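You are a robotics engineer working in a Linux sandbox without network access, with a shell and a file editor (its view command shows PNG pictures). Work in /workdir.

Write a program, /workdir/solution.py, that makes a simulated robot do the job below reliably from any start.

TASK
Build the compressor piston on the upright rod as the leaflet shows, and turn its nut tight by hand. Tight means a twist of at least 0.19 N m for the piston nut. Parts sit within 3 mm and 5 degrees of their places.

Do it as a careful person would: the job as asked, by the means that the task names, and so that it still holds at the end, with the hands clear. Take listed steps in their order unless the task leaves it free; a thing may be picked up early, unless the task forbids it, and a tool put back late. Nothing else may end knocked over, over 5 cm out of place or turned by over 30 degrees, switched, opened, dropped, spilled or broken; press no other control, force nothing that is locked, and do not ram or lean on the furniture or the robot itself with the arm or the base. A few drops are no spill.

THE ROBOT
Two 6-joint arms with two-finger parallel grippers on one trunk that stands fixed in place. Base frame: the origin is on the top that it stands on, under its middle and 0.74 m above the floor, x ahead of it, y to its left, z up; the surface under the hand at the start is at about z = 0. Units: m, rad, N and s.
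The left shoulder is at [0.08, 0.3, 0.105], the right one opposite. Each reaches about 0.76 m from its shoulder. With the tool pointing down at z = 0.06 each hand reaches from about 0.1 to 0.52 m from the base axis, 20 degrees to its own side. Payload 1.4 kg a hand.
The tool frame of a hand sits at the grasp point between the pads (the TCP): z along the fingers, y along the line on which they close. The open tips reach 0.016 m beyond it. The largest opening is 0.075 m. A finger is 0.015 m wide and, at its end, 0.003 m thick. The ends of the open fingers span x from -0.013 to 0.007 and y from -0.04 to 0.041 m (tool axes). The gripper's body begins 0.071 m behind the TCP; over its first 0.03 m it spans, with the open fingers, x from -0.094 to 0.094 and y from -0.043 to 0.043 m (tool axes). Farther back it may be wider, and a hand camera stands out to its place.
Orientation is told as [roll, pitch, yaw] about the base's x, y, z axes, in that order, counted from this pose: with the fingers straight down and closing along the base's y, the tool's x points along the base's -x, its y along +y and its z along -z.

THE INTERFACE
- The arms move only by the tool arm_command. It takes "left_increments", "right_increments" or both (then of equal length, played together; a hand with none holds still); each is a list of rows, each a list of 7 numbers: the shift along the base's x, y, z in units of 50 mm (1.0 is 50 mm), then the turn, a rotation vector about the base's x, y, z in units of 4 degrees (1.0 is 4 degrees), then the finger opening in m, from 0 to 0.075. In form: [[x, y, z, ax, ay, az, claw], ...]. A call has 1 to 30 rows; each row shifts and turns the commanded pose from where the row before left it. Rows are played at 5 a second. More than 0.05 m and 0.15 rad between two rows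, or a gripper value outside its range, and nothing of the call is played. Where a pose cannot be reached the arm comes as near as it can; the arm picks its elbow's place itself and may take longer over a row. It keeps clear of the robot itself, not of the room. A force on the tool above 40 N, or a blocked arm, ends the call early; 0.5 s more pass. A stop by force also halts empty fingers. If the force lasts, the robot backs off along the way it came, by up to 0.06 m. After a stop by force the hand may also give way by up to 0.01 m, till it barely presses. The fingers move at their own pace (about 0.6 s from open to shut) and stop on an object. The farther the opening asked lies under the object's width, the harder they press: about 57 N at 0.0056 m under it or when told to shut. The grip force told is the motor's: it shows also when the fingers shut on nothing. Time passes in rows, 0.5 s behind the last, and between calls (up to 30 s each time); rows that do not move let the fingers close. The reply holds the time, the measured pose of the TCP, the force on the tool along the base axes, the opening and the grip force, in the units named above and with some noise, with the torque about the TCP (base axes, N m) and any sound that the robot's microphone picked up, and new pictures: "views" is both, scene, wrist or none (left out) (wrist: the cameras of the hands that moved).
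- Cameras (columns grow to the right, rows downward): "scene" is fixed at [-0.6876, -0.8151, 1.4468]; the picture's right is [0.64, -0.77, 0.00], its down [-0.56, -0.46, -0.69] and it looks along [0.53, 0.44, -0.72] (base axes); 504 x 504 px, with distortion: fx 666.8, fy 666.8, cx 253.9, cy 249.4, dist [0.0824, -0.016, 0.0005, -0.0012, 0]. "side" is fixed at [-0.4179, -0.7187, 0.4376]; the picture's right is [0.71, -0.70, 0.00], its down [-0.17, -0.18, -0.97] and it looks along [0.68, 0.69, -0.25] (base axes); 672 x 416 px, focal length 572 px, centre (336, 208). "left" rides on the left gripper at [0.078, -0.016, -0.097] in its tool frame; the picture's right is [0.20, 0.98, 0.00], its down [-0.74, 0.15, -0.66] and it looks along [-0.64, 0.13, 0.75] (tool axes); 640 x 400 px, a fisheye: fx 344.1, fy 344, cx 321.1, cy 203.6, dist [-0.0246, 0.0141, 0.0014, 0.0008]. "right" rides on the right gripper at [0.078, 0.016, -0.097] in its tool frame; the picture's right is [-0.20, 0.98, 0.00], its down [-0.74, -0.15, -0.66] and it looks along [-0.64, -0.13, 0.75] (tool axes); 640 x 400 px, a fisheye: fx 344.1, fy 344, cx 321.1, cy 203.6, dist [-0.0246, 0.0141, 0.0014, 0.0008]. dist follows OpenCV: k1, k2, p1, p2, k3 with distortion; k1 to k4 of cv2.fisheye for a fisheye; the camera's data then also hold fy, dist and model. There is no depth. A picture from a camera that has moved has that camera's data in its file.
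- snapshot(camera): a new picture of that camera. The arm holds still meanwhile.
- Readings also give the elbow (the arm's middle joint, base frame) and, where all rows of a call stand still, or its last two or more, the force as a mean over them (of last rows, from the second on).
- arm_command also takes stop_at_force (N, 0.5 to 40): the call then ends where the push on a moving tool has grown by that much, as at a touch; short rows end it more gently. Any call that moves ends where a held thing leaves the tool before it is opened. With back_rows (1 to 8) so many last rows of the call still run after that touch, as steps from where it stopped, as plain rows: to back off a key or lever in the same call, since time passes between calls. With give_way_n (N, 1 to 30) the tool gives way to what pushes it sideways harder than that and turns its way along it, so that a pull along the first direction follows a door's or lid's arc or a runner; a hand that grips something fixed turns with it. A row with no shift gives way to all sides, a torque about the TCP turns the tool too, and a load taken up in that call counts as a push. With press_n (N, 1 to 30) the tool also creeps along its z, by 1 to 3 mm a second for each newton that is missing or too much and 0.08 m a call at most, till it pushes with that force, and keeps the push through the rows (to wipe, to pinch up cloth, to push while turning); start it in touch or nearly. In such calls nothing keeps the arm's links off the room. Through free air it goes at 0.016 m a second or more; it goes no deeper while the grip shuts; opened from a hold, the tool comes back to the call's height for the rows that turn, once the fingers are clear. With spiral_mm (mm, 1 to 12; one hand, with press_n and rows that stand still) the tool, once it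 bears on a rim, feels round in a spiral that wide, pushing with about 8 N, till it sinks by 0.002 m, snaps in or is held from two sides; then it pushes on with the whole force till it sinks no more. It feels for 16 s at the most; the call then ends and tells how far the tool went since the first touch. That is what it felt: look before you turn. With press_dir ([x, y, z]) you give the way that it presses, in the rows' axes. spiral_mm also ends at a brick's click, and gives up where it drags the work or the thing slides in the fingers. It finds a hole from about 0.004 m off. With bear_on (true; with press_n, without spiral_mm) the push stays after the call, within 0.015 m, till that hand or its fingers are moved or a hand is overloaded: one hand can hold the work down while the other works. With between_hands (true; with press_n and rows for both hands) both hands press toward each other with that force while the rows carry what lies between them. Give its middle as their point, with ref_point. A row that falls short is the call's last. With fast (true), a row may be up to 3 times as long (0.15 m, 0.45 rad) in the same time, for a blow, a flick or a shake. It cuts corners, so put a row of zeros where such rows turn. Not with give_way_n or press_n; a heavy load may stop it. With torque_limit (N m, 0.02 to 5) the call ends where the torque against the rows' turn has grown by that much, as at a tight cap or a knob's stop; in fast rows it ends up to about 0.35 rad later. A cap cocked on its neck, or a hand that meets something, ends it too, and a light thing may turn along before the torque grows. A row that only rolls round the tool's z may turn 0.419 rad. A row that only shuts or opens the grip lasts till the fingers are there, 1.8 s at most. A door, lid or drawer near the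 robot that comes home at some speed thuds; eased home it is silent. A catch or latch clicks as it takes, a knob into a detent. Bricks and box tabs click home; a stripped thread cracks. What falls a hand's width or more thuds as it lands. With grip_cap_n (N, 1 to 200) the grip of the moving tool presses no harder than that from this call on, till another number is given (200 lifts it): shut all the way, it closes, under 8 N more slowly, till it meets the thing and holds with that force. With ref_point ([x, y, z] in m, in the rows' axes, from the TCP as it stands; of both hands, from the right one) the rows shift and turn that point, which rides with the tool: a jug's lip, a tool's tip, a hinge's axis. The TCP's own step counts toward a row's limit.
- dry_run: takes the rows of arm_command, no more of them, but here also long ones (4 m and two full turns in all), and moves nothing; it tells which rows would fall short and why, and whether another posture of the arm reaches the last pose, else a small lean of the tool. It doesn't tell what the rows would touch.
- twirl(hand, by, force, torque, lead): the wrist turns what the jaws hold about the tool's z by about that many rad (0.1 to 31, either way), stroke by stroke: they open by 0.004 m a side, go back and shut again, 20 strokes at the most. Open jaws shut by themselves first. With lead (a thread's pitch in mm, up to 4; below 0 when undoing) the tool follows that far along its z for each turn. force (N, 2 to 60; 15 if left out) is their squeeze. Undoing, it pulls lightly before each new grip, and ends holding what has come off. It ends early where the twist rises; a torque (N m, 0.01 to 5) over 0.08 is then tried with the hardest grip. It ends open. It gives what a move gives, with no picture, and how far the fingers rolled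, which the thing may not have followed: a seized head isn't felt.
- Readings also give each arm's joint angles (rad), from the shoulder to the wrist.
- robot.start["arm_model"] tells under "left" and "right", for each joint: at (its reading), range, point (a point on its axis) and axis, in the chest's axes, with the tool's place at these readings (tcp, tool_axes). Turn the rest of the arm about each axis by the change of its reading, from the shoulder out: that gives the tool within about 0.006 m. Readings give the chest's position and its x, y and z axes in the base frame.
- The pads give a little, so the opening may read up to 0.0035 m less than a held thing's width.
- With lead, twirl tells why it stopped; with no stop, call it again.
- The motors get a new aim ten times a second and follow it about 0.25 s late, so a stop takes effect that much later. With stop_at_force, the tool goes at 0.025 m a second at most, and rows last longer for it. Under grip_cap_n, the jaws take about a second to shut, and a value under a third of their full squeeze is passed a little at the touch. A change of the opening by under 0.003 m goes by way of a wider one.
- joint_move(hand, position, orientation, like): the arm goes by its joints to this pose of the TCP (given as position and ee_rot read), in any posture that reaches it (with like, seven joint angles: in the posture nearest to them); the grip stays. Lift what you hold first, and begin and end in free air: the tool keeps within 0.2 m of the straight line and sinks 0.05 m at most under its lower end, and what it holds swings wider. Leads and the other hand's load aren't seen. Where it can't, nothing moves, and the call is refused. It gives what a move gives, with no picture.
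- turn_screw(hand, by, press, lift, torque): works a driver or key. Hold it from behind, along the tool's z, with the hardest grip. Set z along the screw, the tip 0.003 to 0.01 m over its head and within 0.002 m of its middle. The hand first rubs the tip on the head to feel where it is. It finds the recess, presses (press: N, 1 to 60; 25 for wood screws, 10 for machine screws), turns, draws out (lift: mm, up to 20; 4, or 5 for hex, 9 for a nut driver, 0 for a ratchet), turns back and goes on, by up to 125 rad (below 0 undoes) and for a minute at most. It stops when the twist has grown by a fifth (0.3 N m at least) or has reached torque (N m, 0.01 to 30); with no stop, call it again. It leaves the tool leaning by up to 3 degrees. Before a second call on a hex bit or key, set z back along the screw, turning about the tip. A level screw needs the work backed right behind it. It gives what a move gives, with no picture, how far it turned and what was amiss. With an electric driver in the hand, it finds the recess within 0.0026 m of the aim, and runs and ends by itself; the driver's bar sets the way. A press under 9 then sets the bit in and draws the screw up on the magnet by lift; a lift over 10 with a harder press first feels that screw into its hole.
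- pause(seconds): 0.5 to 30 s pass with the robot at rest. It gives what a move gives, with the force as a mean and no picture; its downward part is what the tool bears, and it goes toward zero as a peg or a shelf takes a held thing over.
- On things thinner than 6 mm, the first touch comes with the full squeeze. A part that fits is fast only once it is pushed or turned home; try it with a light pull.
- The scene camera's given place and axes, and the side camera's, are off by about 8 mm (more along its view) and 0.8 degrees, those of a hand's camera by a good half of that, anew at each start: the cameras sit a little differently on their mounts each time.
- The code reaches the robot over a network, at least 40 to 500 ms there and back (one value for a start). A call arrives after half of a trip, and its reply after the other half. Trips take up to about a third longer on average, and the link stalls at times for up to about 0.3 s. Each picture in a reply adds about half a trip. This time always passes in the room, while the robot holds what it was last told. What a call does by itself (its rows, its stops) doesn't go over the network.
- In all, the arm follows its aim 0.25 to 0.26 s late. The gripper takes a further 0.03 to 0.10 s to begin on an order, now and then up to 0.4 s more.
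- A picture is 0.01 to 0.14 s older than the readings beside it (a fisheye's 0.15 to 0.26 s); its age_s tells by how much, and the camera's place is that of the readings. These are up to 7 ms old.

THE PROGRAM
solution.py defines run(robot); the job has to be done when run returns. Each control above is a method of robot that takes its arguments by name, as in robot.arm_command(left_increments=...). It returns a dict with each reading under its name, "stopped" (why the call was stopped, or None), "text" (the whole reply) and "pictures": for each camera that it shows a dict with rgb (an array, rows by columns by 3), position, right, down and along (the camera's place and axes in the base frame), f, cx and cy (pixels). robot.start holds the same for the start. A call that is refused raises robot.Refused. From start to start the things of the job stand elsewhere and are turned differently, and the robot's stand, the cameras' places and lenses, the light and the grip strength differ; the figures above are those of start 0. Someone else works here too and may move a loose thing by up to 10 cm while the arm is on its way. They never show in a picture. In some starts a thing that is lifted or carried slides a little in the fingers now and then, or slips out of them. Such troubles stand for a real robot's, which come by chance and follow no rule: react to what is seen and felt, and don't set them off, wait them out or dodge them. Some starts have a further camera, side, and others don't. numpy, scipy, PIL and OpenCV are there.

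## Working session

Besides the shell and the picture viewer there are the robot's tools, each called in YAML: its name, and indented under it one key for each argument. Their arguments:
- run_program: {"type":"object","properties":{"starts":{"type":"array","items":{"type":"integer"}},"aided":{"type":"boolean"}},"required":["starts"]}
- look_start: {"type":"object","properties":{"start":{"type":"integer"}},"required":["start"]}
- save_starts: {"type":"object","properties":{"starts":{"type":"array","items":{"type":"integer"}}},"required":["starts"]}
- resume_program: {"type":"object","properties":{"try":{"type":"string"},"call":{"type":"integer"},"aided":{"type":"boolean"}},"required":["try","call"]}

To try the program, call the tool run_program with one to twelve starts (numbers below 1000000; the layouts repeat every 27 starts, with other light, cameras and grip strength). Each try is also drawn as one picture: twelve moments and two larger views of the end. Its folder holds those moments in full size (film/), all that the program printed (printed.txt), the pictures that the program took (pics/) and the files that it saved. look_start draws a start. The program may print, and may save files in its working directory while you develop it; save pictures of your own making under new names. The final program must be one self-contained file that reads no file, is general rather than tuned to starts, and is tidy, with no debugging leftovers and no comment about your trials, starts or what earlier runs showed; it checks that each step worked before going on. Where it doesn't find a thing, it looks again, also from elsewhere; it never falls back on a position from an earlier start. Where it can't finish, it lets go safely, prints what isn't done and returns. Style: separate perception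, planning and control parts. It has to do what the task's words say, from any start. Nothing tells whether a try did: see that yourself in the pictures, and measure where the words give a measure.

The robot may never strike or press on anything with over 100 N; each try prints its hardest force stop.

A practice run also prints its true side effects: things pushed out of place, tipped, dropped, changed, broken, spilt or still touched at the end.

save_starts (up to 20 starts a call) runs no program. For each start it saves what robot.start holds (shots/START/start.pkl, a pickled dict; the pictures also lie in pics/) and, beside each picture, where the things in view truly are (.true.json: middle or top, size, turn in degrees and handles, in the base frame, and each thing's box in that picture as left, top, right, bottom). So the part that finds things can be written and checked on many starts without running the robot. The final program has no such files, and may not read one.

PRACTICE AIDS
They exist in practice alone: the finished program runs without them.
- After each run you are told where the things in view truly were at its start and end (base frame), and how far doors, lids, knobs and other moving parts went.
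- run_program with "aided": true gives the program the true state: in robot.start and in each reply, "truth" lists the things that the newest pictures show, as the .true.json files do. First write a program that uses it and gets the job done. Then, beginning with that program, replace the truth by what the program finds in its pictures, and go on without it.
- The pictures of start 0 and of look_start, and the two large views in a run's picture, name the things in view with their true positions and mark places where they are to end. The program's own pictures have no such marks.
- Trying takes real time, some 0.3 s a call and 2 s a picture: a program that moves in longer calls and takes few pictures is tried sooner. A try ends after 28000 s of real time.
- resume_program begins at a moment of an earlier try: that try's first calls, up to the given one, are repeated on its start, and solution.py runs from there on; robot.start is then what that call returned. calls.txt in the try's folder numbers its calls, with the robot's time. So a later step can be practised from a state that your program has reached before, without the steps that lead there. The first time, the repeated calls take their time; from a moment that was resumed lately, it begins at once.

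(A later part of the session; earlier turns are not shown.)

run_program:
  starts: [0,1,2,6,7,9,10,11,12,14,15,19]
  aided: true

```text
start 0: the program ran to its end; ended at 1888 s after 415 calls; force stops 0; side effects: stack carrier on the floor; picture: runs/024_start0/film.png
truly, at the start (base frame, m): tall carrier middle [0.418, 0.012, 0.01], turned -158.0 degrees; rider band middle [0.256, -0.178, 0.007], turned 163.0 degrees; short carrier middle [0.2, -0.024, 0.007], turned -172.0 degrees; sealing ring middle [0.168, 0.098, 0.004], turned 91.0 degrees; short carrier middle [0.406, -0.105, 0.007], turned 146.0 degrees; sealing ring middle [0.349, 0.096, 0.004], turned -121.0 degrees; short carrier middle [0.408, -0.235, 0.007], turned -79.0 degrees; breaker ring middle [0.394, 0.267, 0.004], turned -23.0 degrees; tall carrier middle [0.44, -0.346, 0.01], turned -171.0 degrees; rider band middle [0.089, -0.103, 0.007], turned 33.0 degrees; end plate middle [0.244, 0.16, 0.005], turned 91.0 degrees; piston nut middle [0.225, -0.311, 0.007], turned 5.0 degrees; leaflet middle [0.61, 0.054, 0.133], turned -97.0 degrees
truly, at the end (base frame, m): tall carrier middle [0.452, 0.094, 0.01], turned -154.0 degrees; rider band middle [0.256, -0.178, 0.007], turned 163.0 degrees; short carrier middle [0.2, -0.024, 0.007], turned -172.0 degrees; sealing ring middle [0.168, 0.098, 0.004], turned 91.0 degrees; short carrier middle [0.406, -0.105, 0.007], turned 146.0 degrees; sealing ring middle [0.349, 0.096, 0.004], turned -121.0 degrees; short carrier middle [0.408, -0.235, 0.007], turned -79.0 degrees; breaker ring middle [0.394, 0.267, 0.004], turned -23.0 degrees; tall carrier middle [-1.065, -0.946, -0.73], turned 36.0 degrees; rider band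 middle [0.089, -0.103, 0.007], turned 33.0 degrees; end plate middle [0.244, 0.16, 0.005], turned 91.0 degrees; piston nut middle [0.225, -0.311, 0.007], turned 5.0 degrees
Not done, as time cap. Still to be mounted or tightened: tall carrier, rider band, short carrier, sealing ring
built 0 sim 1888 real 3802 cpu 749 calls 416

start 1: the program ran to its end; ended at 767 s after 267 calls; force stops 0; side effects: none; picture: runs/024_start1/film.png
truly, at the start (base frame, m): tall carrier middle [0.22, 0.092, 0.01], turned -87.0 degrees; rider band middle [0.136, -0.169, 0.007], turned 171.0 degrees; short carrier middle [0.451, -0.148, 0.007], turned 5.0 degrees; sealing ring middle [0.313, 0.093, 0.004], turned -170.0 degrees; short carrier middle [0.458, 0.023, 0.007], turned 53.0 degrees; sealing ring middle [0.299, -0.345, 0.004], turned -31.0 degrees; short carrier middle [0.175, 0.012, 0.007], turned -147.0 degrees; breaker ring middle [0.469, 0.133, 0.004], turned 28.0 degrees; tall carrier middle [0.267, -0.201, 0.01], turned 0.0 degrees; rider band middle [0.405, 0.307, 0.007], turned -11.0 degrees; end plate middle [0.144, 0.27, 0.005], turned 178.0 degrees; piston nut middle [0.409, -0.259, 0.007], turned -177.0 degrees; leaflet middle [0.623, -0.031, 0.133], turned -90.0 degrees
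truly, at the end (base frame, m): tall carrier middle [0.22, 0.092, 0.01], turned -87.0 degrees; rider band middle [0.285, -0.05, 0.079], turned -165.0 degrees; short carrier middle [0.285, -0.05, 0.093], turned 30.0 degrees; sealing ring middle [0.286, -0.05, 0.095], turned 171.0 degrees; short carrier middle [0.285, -0.05, 0.106], turned 62.0 degrees; sealing ring middle [0.286, -0.05, 0.109], turned 28.0 degrees; short carrier middle [0.025, -0.072, 0.007], turned 115.0 degrees; breaker ring middle [0.469, 0.133, 0.004], turned 28.0 degrees; tall carrier middle [0.285, -0.05, 0.076], turned -1.0 degrees; rider band middle [0.376, 0.067, 0.007], turned -49.0 degrees; end plate middle [0.144, 0.27, 0.005], turned 178.0 degrees; piston nut middle [0.409, -0.259, 0.007], turned -177.0 degrees
Not done, as the short carrier could not be mounted. Still to be mounted or tightened: short carrier, breaker 
built 6 sim 767 real 2193 cpu 367 calls 268

start 2: the program ran to its end; ended at 1999 s after 708 calls; force stops 0; side effects: none; picture: runs/024_start2/film.png
truly, at the start (base frame, m): tall carrier middle [0.489, 0.119, 0.01], turned 143.0 degrees; rider band middle [0.212, 0.135, 0.007], turned -143.0 degrees; short carrier middle [0.184, -0.056, 0.007], turned -25.0 degrees; sealing ring middle [0.214, 0.236, 0.004], turned 97.0 degrees; short carrier middle [0.332, 0.374, 0.007], turned 29.0 degrees; sealing ring middle [0.297, -0.164, 0.004], turned -175.0 degrees; short carrier middle [0.432, -0.049, 0.007], turned 85.0 degrees; breaker ring middle [0.527, 0.363, 0.004], turned -78.0 degrees; tall carrier middle [0.461, -0.161, 0.01], turned 120.0 degrees; rider band middle [0.429, 0.229, 0.007], turned 145.0 degrees; end plate middle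 [0.303, 0.272, 0.005], turned -13.0 degrees; piston nut middle [0.342, -0.07, 0.007], turned 73.0 degrees; leaflet middle [0.666, 0.097, 0.133], turned -92.0 degrees
truly, at the end (base frame, m): tall carrier middle [0.335, 0.05, 0.076], turned 119.0 degrees; rider band middle [0.336, 0.05, 0.079], turned -165.0 degrees; short carrier middle [0.335, 0.05, 0.093], turned 0.0 degrees; sealing ring middle [0.335, 0.049, 0.108], turned -78.0 degrees; short carrier middle [0.335, 0.05, 0.106], turned -62.0 degrees; sealing ring middle [0.336, 0.05, 0.095], turned -159.0 degrees; short carrier middle [0.335, 0.05, 0.119], turned 54.0 degrees; breaker ring middle [0.335, 0.05, 0.122], turned -136.0 degrees; tall carrier middle [0.335, 0.05, 0.136], turned 143.0 degrees; rider band middle [0.336, 0.05, 0.139], turned 30.0 degrees; end plate middle [0.335, 0.05, 0.151], turned -58.0 degrees; piston nut middle [0.335, 0.05, 0.162], turned 150.0 degrees
built 11 sim 1999 real 4130 cpu 774 calls 709

start 6: the program ran to its end; ended at 1630 s after 668 calls; force stops 0; side effects: none; picture: runs/024_start6/film.png
truly, at the start (base frame, m): tall carrier middle [0.192, -0.009, 0.01], turned 136.0 degrees; rider band middle [0.476, -0.262, 0.007], turned -22.0 degrees; short carrier middle [0.295, -0.101, 0.007], turned 97.0 degrees; sealing ring middle [0.477, 0.017, 0.004], turned -16.0 degrees; short carrier middle [0.287, 0.172, 0.007], turned 113.0 degrees; sealing ring middle [0.169, -0.195, 0.004], turned -7.0 degrees; short carrier middle [0.212, -0.106, 0.007], turned 93.0 degrees; breaker ring middle [0.458, 0.177, 0.004], turned -23.0 degrees; tall carrier middle [0.436, -0.091, 0.01], turned -99.0 degrees; rider band middle [0.336, 0.088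, 0.007], turned -175.0 degrees; end plate middle [0.192, 0.26, 0.005], turned -41.0 degrees; piston nut middle [0.408, -0.219, 0.007], turned 121.0 degrees; leaflet middle [0.669, 0.13, 0.133], turned -91.0 degrees
truly, at the end (base frame, m): tall carrier middle [0.335, 0.0, 0.076], turned 172.0 degrees; rider band middle [0.336, 0.0, 0.079], turned -25.0 degrees; short carrier middle [0.335, 0.0, 0.119], turned 64.0 degrees; sealing ring middle [0.335, 0.0, 0.109], turned -12.0 degrees; short carrier middle [0.335, 0.0, 0.106], turned 73.0 degrees; sealing ring middle [0.335, 0.0, 0.095], turned 21.0 degrees; short carrier middle [0.335, 0.0, 0.093], turned 111.0 degrees; breaker ring middle [0.335, 0.001, 0.122], turned -136.0 degrees; tall carrier middle [0.335, 0.0, 0.136], turned -84.0 degrees; rider band middle [0.335, 0.0, 0.139], turned -144.0 degrees; end plate middle [0.335, 0.0, 0.151], turned -64.0 degrees; piston nut middle [0.335, 0.0, 0.162], turned 135.0 degrees
built 11 sim 1630 real 3640 cpu 559 calls 669

start 7: the program ran to its end; ended at 1269 s after 572 calls; force stops 0; side effects: none; picture: runs/024_start7/film.png
truly, at the start (base frame, m): tall carrier middle [0.411, 0.212, 0.01], turned 178.0 degrees; rider band middle [0.467, 0.1, 0.007], turned -162.0 degrees; short carrier middle [0.265, -0.168, 0.007], turned -132.0 degrees; sealing ring middle [0.315, 0.368, 0.004], turned -83.0 degrees; short carrier middle [0.498, 0.193, 0.007], turned -87.0 degrees; sealing ring middle [0.185, 0.182, 0.004], turned 119.0 degrees; short carrier middle [0.469, -0.023, 0.007], turned 49.0 degrees; breaker ring middle [0.441, 0.343, 0.004], turned -116.0 degrees; tall carrier middle [0.381, -0.058, 0.01], turned 145.0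 degrees; rider band middle [0.32, 0.202, 0.007], turned 169.0 degrees; end plate middle [0.204, -0.038, 0.005], turned 79.0 degrees; piston nut middle [0.495, -0.09, 0.007], turned -21.0 degrees; leaflet middle [0.658, 0.067, 0.133], turned -95.0 degrees
truly, at the end (base frame, m): tall carrier middle [0.335, 0.05, 0.076], turned 159.0 degrees; rider band middle [0.335, 0.05, 0.139], turned 174.0 degrees; short carrier middle [0.335, 0.05, 0.106], turned -109.0 degrees; sealing ring middle [0.335, 0.049, 0.108], turned -168.0 degrees; short carrier middle [0.335, 0.05, 0.093], turned -121.0 degrees; sealing ring middle [0.334, 0.05, 0.095], turned 91.0 degrees; short carrier middle [0.335, 0.05, 0.119], turned 62.0 degrees; breaker ring middle [0.335, 0.049, 0.122], turned -170.0 degrees; tall carrier middle [0.335, 0.05, 0.136], turned 153.0 degrees; rider band middle [0.335, 0.05, 0.079], turned 156.0 degrees; end plate middle [0.335, 0.05, 0.151], turned 97.0 degrees; piston nut middle [0.335, 0.05, 0.162], turned 90.0 degrees
built 11 sim 1269 real 2983 cpu 448 calls 573

start 9: the program ran to its end; ended at 1887 s after 513 calls; force stops 0; side effects: stack carrier on the floor; picture: runs/024_start9/film.png
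truly, at the start (base frame, m): tall carrier middle [0.244, 0.132, 0.01], turned -133.0 degrees; rider band middle [0.202, -0.274, 0.007], turned -130.0 degrees; short carrier middle [0.394, -0.131, 0.007], turned -150.0 degrees; sealing ring middle [0.487, 0.242, 0.004], turned -81.0 degrees; short carrier middle [0.479, 0.071, 0.007], turned 98.0 degrees; sealing ring middle [0.21, 0.014, 0.004], turned 49.0 degrees; short carrier middle [0.333, -0.262, 0.007], turned 71.0 degrees; breaker ring middle [0.395, 0.115, 0.004], turned 94.0 degrees; tall carrier middle [0.332, -0.355, 0.01], turned 81.0 degrees; rider band middle [0.478, -0.093, 0.007], turned -98.0 degrees; end plate middle [0.374, 0.267, 0.005], turned 172.0 degrees; piston nut middle [0.233, -0.079, 0.007], turned 23.0 degrees; leaflet middle [0.647, 0.004, 0.133], turned -92.0 degrees
truly, at the end (base frame, m): tall carrier middle [0.335, 0.0, 0.076], turned -141.0 degrees; rider band middle [0.335, 0.0, 0.079], turned -101.0 degrees; short carrier middle [0.335, 0.0, 0.106], turned -129.0 degrees; sealing ring middle [0.505, 0.151, 0.004], turned -84.0 degrees; short carrier middle [0.335, 0.0, 0.093], turned 78.0 degrees; sealing ring middle [0.335, -0.001, 0.095], turned 64.0 degrees; short carrier middle [0.333, -0.262, 0.007], turned 71.0 degrees; breaker ring middle [0.395, 0.115, 0.004], turned 94.0 degrees; tall carrier middle [1.831, -1.001, -0.73], turned -59.0 degrees; rider band middle [0.478, -0.093, 0.007], turned -98.0 degrees; end plate middle [0.374, 0.267, 0.005], turned 172.0 degrees; piston nut middle [0.233, -0.079, 0.007], turned 23.0 degrees
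Not done, as time cap. Still to be mounted or tightened: sealing ring, short carrier, breaker ring, tall carri
built 5 sim 1887 real 3804 cpu 716 calls 514

start 10: the program ran to its end; ended at 1554 s after 626 calls; force stops 0; side effects: none; picture: runs/024_start10/film.png
truly, at the start (base frame, m): tall carrier middle [0.314, 0.12, 0.01], turned 121.0 degrees; rider band middle [0.567, -0.252, 0.007], turned 150.0 degrees; short carrier middle [0.461, -0.019, 0.007], turned 81.0 degrees; sealing ring middle [0.261, 0.33, 0.004], turned -140.0 degrees; short carrier middle [0.438, -0.134, 0.007], turned 154.0 degrees; sealing ring middle [0.32, -0.157, 0.004], turned -161.0 degrees; short carrier middle [0.364, -0.264, 0.007], turned 75.0 degrees; breaker ring middle [0.15, 0.133, 0.004], turned 131.0 degrees; tall carrier middle [0.225, -0.148, 0.01], turned -164.0 degrees; rider band middle [0.446, 0.065, 0.007], turned 94.0 degrees; end plate middle [0.159, 0.039, 0.005], turned 85.0 degrees; piston nut middle [0.324, -0.09, 0.007], turned -156.0 degrees; leaflet middle [0.641, 0.017, 0.133], turned -91.0 degrees
truly, at the end (base frame, m): tall carrier middle [0.335, 0.0, 0.076], turned 108.0 degrees; rider band middle [0.336, 0.0, 0.079], turned -169.0 degrees; short carrier middle [0.335, 0.0, 0.119], turned 90.0 degrees; sealing ring middle [0.335, -0.001, 0.109], turned 139.0 degrees; short carrier middle [0.335, 0.0, 0.106], turned 151.0 degrees; sealing ring middle [0.335, 0.0, 0.095], turned -144.0 degrees; short carrier middle [0.335, 0.0, 0.093], turned 116.0 degrees; breaker ring middle [0.336, 0.0, 0.122], turned 96.0 degrees; tall carrier middle [0.335, 0.0, 0.136], turned -107.0 degrees; rider band middle [0.335,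 -0.001, 0.139], turned 71.0 degrees; end plate middle [0.335, 0.0, 0.151], turned 102.0 degrees; piston nut middle [0.335, 0.0, 0.162], turned 135.0 degrees
built 11 sim 1553 real 3546 cpu 530 calls 627

start 11: the program ran to its end; ended at 1412 s after 599 calls; force stops 0; side effects: stack ring was dropped, not set down; stack carrier was dropped, not set down; picture: runs/024_start11/film.png
truly, at the start (base frame, m): tall carrier middle [0.398, 0.396, 0.01], turned -178.0 degrees; rider band middle [0.313, 0.023, 0.007], turned 83.0 degrees; short carrier middle [0.251, -0.123, 0.007], turned -91.0 degrees; sealing ring middle [0.177, 0.41, 0.004], turned -1.0 degrees; short carrier middle [0.444, 0.312, 0.007], turned -53.0 degrees; sealing ring middle [0.128, 0.167, 0.004], turned -119.0 degrees; short carrier middle [0.223, -0.022, 0.007], turned -17.0 degrees; breaker ring middle [0.312, 0.418, 0.004], turned 105.0 degrees; tall carrier middle [0.106, -0.081, 0.01], turned -150.0 degrees; rider band middle [0.461, 0.133, 0.007], turned 142.0 degrees; end plate middle [0.263, 0.107, 0.005], turned -27.0 degrees; piston nut middle [0.467, -0.029, 0.007], turned 51.0 degrees; leaflet middle [0.648, 0.103, 0.133], turned -89.0 degrees
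truly, at the end (base frame, m): tall carrier middle [0.335, 0.2, 0.136], turned -29.0 degrees; rider band middle [0.335, 0.2, 0.139], turned 80.0 degrees; short carrier middle [0.335, 0.2, 0.106], turned -49.0 degrees; sealing ring middle [0.335, 0.2, 0.109], turned -99.0 degrees; short carrier middle [0.335, 0.2, 0.119], turned -136.0 degrees; sealing ring middle [0.335, 0.2, 0.095], turned -141.0 degrees; short carrier middle [0.335, 0.2, 0.093], turned 25.0 degrees; breaker ring middle [0.335, 0.199, 0.122], turned 148.0 degrees; tall carrier middle [0.335, 0.2, 0.076], turned -142.0 degrees; rider band middle [0.335, 0.199, 0.079], turned 157.0 degrees; end plate middle [0.335, 0.2, 0.151], turned 27.0 degrees; piston nut middle [0.335, 0.2, 0.162], turned 68.0 degrees
built 11 sim 1412 real 3147 cpu 454 calls 600

start 12: the program ran to its end; ended at 1653 s after 642 calls; force stops 0; side effects: none; picture: runs/024_start12/film.png
truly, at the start (base frame, m): tall carrier middle [0.155, 0.057, 0.01], turned 3.0 degrees; rider band middle [0.249, -0.086, 0.007], turned 176.0 degrees; short carrier middle [0.229, -0.212, 0.007], turned 90.0 degrees; sealing ring middle [-0.001, 0.115, 0.004], turned 16.0 degrees; short carrier middle [0.375, 0.321, 0.007], turned 90.0 degrees; sealing ring middle [0.335, 0.182, 0.004], turned 49.0 degrees; short carrier middle [0.356, -0.106, 0.007], turned 35.0 degrees; breaker ring middle [0.4, 0.03, 0.004], turned 10.0 degrees; tall carrier middle [0.365, -0.251, 0.01], turned 17.0 degrees; rider band middle [0.208, 0.35, 0.007], turned -154.0 degrees; end plate middle [0.426, 0.172, 0.005], turned -168.0 degrees; piston nut middle [0.495, -0.225, 0.007], turned -77.0 degrees; leaflet middle [0.615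, 0.022, 0.133], turned -92.0 degrees
truly, at the end (base frame, m): tall carrier middle [0.285, 0.05, 0.136], turned 22.0 degrees; rider band middle [0.285, 0.049, 0.079], turned -148.0 degrees; short carrier middle [0.285, 0.05, 0.093], turned 114.0 degrees; sealing ring middle [0.285, 0.051, 0.109], turned 43.0 degrees; short carrier middle [0.285, 0.05, 0.119], turned 177.0 degrees; sealing ring middle [0.286, 0.05, 0.095], turned 22.0 degrees; short carrier middle [0.285, 0.05, 0.106], turned 13.0 degrees; breaker ring middle [0.285, 0.049, 0.122], turned 7.0 degrees; tall carrier middle [0.285, 0.05, 0.076], turned 29.0 degrees; rider band middle [0.285, 0.05, 0.139], turned -169.0 degrees; end plate middle [0.285, 0.05, 0.151], turned 156.0 degrees; piston nut middle [0.285, 0.05, 0.162], turned -34.0 degrees
built 11 sim 1653 real 3507 cpu 513 calls 643

start 14: the program ran to its end; ended at 1770 s after 519 calls; force stops 0; side effects: none; picture: runs/024_start14/film.png
truly, at the start (base frame, m): tall carrier middle [0.158, -0.007, 0.01], turned -3.0 degrees; rider band middle [0.201, -0.116, 0.007], turned -55.0 degrees; short carrier middle [0.442, 0.086, 0.007], turned -113.0 degrees; sealing ring middle [0.181, 0.242, 0.004], turned 59.0 degrees; short carrier middle [0.454, 0.405, 0.007], turned 107.0 degrees; sealing ring middle [0.484, -0.053, 0.004], turned -121.0 degrees; short carrier middle [0.327, -0.187, 0.007], turned -32.0 degrees; breaker ring middle [0.331, 0.325, 0.004], turned -51.0 degrees; tall carrier middle [0.35, 0.218, 0.01], turned 129.0 degrees; rider band middle [0.239, 0.007, 0.007], turned 86.0 degrees; end plate middle [0.456, 0.266, 0.005], turned 75.0 degrees; piston nut middle [0.472, -0.251,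 0.007], turned 82.0 degrees; leaflet middle [0.648, -0.01, 0.133], turned -87.0 degrees
truly, at the end (base frame, m): tall carrier middle [0.335, 0.05, 0.076], turned 22.0 degrees; rider band middle [0.174, -0.064, 0.007], turned 50.0 degrees; short carrier middle [0.335, 0.05, 0.12], turned 82.0 degrees; sealing ring middle [0.335, 0.049, 0.109], turned -1.0 degrees; short carrier middle [0.335, 0.05, 0.106], turned 48.0 degrees; sealing ring middle [0.335, 0.05, 0.095], turned -99.0 degrees; short carrier middle [0.335, 0.05, 0.093], turned -13.0 degrees; breaker ring middle [0.676, 0.182, 0.007], turned 62.0 degrees; tall carrier middle [0.35, 0.218, 0.01], turned 129.0 degrees; rider band middle [0.335, 0.049, 0.079], turned 92.0 degrees; end plate middle [0.456, 0.266, 0.005], turned 75.0 degrees; piston nut middle [0.472, -0.251, 0.007], turned 82.0 degrees
Not done, as time cap. Still to be mounted or tightened: breaker ring, tall carrier, rider band, end plate, pi
built 7 sim 1770 real 3809 cpu 723 calls 520

start 15: the program ran to its end; ended at 1763 s after 527 calls; force stops 0; side effects: none; picture: runs/024_start15/film.png
truly, at the start (base frame, m): tall carrier middle [0.226, 0.176, 0.01], turned -174.0 degrees; rider band middle [0.466, -0.23, 0.007], turned 168.0 degrees; short carrier middle [0.333, 0.13, 0.007], turned 16.0 degrees; sealing ring middle [0.152, 0.03, 0.004], turned -41.0 degrees; short carrier middle [0.496, 0.143, 0.007], turned 24.0 degrees; sealing ring middle [0.338, -0.387, 0.004], turned -170.0 degrees; short carrier middle [0.244, -0.139, 0.007], turned -178.0 degrees; breaker ring middle [0.455, 0.226, 0.004], turned -86.0 degrees; tall carrier middle [0.326, -0.19, 0.01], turned -90.0 degrees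; rider band middle [0.466, 0.043, 0.007], turned -127.0 degrees; end plate middle [0.31, 0.23, 0.005], turned -145.0 degrees; piston nut middle [0.495, -0.346, 0.007], turned -154.0 degrees; leaflet middle [0.669, -0.033, 0.133], turned -88.0 degrees
truly, at the end (base frame, m): tall carrier middle [0.335, -0.05, 0.136], turned 157.0 degrees; rider band middle [0.335, -0.05, 0.079], turned -159.0 degrees; short carrier middle [0.335, -0.05, 0.106], turned 0.0 degrees; sealing ring middle [0.336, -0.05, 0.095], turned -20.0 degrees; short carrier middle [0.335, -0.05, 0.12], turned -8.0 degrees; sealing ring middle [0.335, -0.05, 0.109], turned -109.0 degrees; short carrier middle [0.335, -0.05, 0.093], turned -153.0 degrees; breaker ring middle [0.335, -0.051, 0.122], turned -128.0 degrees; tall carrier middle [0.335, -0.05, 0.076], turned -71.0 degrees; rider band middle [0.335, -0.051, 0.139], turned 121.0 degrees; end plate middle [0.335, -0.05, 0.151], turned -168.0 degrees; piston nut middle [0.564, -0.132, 0.014], turned -165.0 degrees
Not done, as time cap. Still to be mounted or tightened: piston nut
built 11 sim 1763 real 3840 cpu 783 calls 528

start 19: the program ran to its end; ended at 1752 s after 687 calls; force stops 0; side effects: none; picture: runs/024_start19/film.png
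truly, at the start (base frame, m): tall carrier middle [0.282, -0.198, 0.01], turned -179.0 degrees; rider band middle [0.206, -0.125, 0.007], turned -17.0 degrees; short carrier middle [0.47, -0.017, 0.007], turned 155.0 degrees; sealing ring middle [0.221, -0.02, 0.004], turned -148.0 degrees; short carrier middle [0.423, 0.112, 0.007], turned -105.0 degrees; sealing ring middle [0.388, -0.362, 0.004], turned 0.0 degrees; short carrier middle [0.275, -0.338, 0.007], turned -120.0 degrees; breaker ring middle [0.453, -0.125, 0.004], turned -86.0 degrees; tall carrier middle [0.459, -0.21, 0.01], turned -6.0 degrees; rider band middle [0.384, 0.239, 0.007], turned 145.0 degrees; end plate middle [0.176, 0.081, 0.005], turned 128.0 degrees; piston nut middle [0.157, -0.034, 0.007], turned -92.0 degrees; leaflet middle [0.652, -0.023, 0.133], turned -90.0 degrees
truly, at the end (base frame, m): tall carrier middle [0.335, -0.05, 0.076], turned -148.0 degrees; rider band middle [0.335, -0.05, 0.139], turned -4.0 degrees; short carrier middle [0.335, -0.05, 0.106], turned 145.0 degrees; sealing ring middle [0.336, -0.05, 0.095], turned -158.0 degrees; short carrier middle [0.335, -0.05, 0.093], turned -134.0 degrees; sealing ring middle [0.335, -0.05, 0.108], turned -37.0 degrees; short carrier middle [0.335, -0.05, 0.119], turned -103.0 degrees; breaker ring middle [0.335, -0.049, 0.122], turned -73.0 degrees; tall carrier middle [0.335, -0.05, 0.136], turned 17.0 degrees; rider band middle [0.336, -0.05, 0.079], turned 107.0 degrees; end plate middle [0.335, -0.05, 0.151], turned 89.0 degrees; piston nut middle [0.335, -0.05, 0.162], turned -177.0 degrees
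built 11 sim 1751 real 3650 cpu 550 calls 688
```

```bash
cd /workdir; ls; ls runs; wc -l src/*.py; cat dev/sum.sh; cat dev/exp_inject.py
```

```text
dev
pics
runs
shots
solution.py
src
start0
002_start1
003_start0
004_start0
005_start0
006_start0
006_start1
006_start10
006_start11
006_start12
006_start14
006_start17
006_start2
006_start3
006_start4
006_start5
006_start8
007_start0
007_start1
007_start2
008_start0
008_start2
009_start0
009_start2
010_start0
010_start2
011_start0
011_start2
012_start0
012_start2
013_start2
014_start2
015_start1
015_start11
015_start3
015_start4
015_start5
015_start8
016_start0
016_start1
016_start2
016_start3
016_start4
016_start5
016_start6
016_start7
017_start1
017_start10
017_start12
017_start13
017_start14
017_start15
017_start16
017_start17
017_start6
017_start7
017_start8
017_start9
018_start8
019_start13
019_start6
019_start9
020_start0
020_start18
020_start19
020_start2
020_start3
020_start4
020_start5
020_start8
021_start1
021_start10
021_start11
021_start12
021_start13
021_start14
021_start15
021_start6
021_start7
021_start9
022_start14
022_start2
022_start27
022_start30
022_start31
022_start32
022_start33
022_start35
022_start43
022_start44
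022_start45
022_start46
023_start10
023_start13
023_start16
023_start17
023_start18
023_start19
023_start3
023_start4
023_start5
023_start8
024_start0
024_start1
024_start10
024_start11
024_start12
024_start14
024_start15
024_start19
024_start2
024_start6
024_start7
024_start9
   155 src/a_geometry.py
   181 src/b_shapes.py
   479 src/c_perception.py
   500 src/d_estimation.py
   480 src/e_planning.py
   625 src/f_control.py
  2420 total
#!/bin/bash
# sum.sh rundir... : the notable events, without plain flat drops
for d in "$@"; do echo "=== $d  drops $(grep -c ^DROP $d/dev.txt) looks $(grep -c ^LOOK_AT $d/dev.txt)"; grep -E "^(DROP|STRAY|!!|HAND_OVER)" $d/dev.txt | grep -vE "fingers are 0 mm|laid flat first" | sed -E 's/array\(//g; s/\)//g; s/ +/ /g; s/ TRUE.*//; s/ t [0-9]+ ->//' | grep -vE "^DROP.*[ ,](4|5|7|10)\. ?\], (0|180)$" | cut -c1-${W:-130} | awk '{ if ($0==p) n++; else { if (n) print "   x" n+1; n=0; print }; p=$0 }'; done
_T0, _RNG, _SEEN = time.time(), [None], {}
_carry_over = Builder.carry_over
def _inject(b, yaw):
    w, hand, kind = b.world, b.held.hand, b.held.kind
    rng = _RNG[0] = _RNG[0] or np.random.default_rng(int(abs(w.fixture.place[0]) * 1e7) + 3)
    n = _SEEN[len(w.stack)] = _SEEN.get(len(w.stack), 0) + 1
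    if n > 1 or rng.random() > _P.get(kind.name, 0.45) or time.time() - _T0 > 2700: return _carry_over(b, yaw)
    route = plan_route(b.scene(hand), hand.joints, b.posture_for(hand, b.over_rod(ROD_TOP + HOVER, yaw)), b.held.width, load_balls(kind, b.hold), 0.014)
    if route is None: return _carry_over(b, yaw)
    path = [hand.joints]
    for q in route:
        tools = hand.chain.forward(np.linspace(path[-1], q, 21))[0]
        count = hand.rows_needed(20 * np.abs(difference(tools[1:], tools[:-1])).max(0))
        path += list(np.linspace(path[-1], q, count + 1)[1:])
    k = int(rng.integers(int(len(path) * 0.55), len(path) + 1)); rows = []
    for i, T in enumerate((list(hand.chain.forward(np.array(path[1:]))[0]) + [None] * 3)[:k + 3]):
        if i >= k: hand.opening = min(OPEN, b.held.width + 0.003)
        rows += hand.rows_to(hand.aim if T is None else T, 1)
    b.link.play({hand.side: rows}); hand.move([], rest=4); hand.set_fingers(0.0); hand.move([], rest=3)
    known = [p.middle for p in w.loose(kind)] + [w.fixture.place + (z + k_.height / 2) * UP for k_, z in w.stack if k_ is kind]
    ts = [t for t in b.link.robot.snapshot(camera='scene').get('truth', []) if t['name'] == kind.name]
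    for p in known:
        near = min(ts, key=lambda t: np.linalg.norm((t['centre'] - p) * [1, 1, 3]), default=None)
        if near and np.linalg.norm((near['centre'] - p) * [1, 1, 3]) < 0.03: ts.remove(near)
    _say('DROP', kind.name, '%d/%d' % (k, len(path) - 1), 'stack', len(w.stack), 't %.0f' % b.link.reply['time_s'], '->', ts and (np.array(ts[0]['centre']) * 1000, (inverse(w.fixture.pose) @ np.r_[ts[0]['centre'], 1])[:3] * 1000, ts[0]['tilt']))
    b.check_grip()
    return _carry_over(b, yaw)
Builder.carry_over = _inject
_P = {'piston nut': 1.0, 'end plate': 0.7}
_look_at = Worker.look_at
def _capped(b, spot):
    if time.time() - _T0 > 3800: raise RuntimeError('time cap')
    return _look_at(b, spot)
Worker.look_at = _capped
print = lambda *a: _say('!!', *a) or ('Not done' in str(a[0]) and builtins.print(str(a[0])[:110]))
_slide_down, _SEEN2 = Builder.slide_down, set()
def _inject2(b, yaw):
    w, hand, kind, rng = b.world, b.held.hand, b.held.kind, _RNG[0]
    if len(w.stack) in _SEEN2 or rng.random() > 0.3 or time.time() - _T0 > 2700:
        _SEEN2.add(len(w.stack)); return _slide_down(b, yaw)
    _SEEN2.add(len(w.stack)); z = b.held_pose[2, 3]; to = max(w.seat_of(kind) + 0.002, z - rng.uniform(0, 0.022), (SHOULDER + 0.001) * (kind.form == 'disc'))
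    b.glide(hand, [b.over_rod(z, yaw), b.over_rod(to, yaw)], pace=0.2)
    hand.set_fingers(b.held.width + 0.004); hand.move([], rest=3); hand.set_fingers(0.0); hand.move([], rest=3)
    _say('DROP2', kind.name, 'at %.0f' % (to * 1000), 'width %.1f' % (hand.reading('width') * 1000))
    b.check_grip()
    return _slide_down(b, yaw)
Builder.slide_down = _inject2
```

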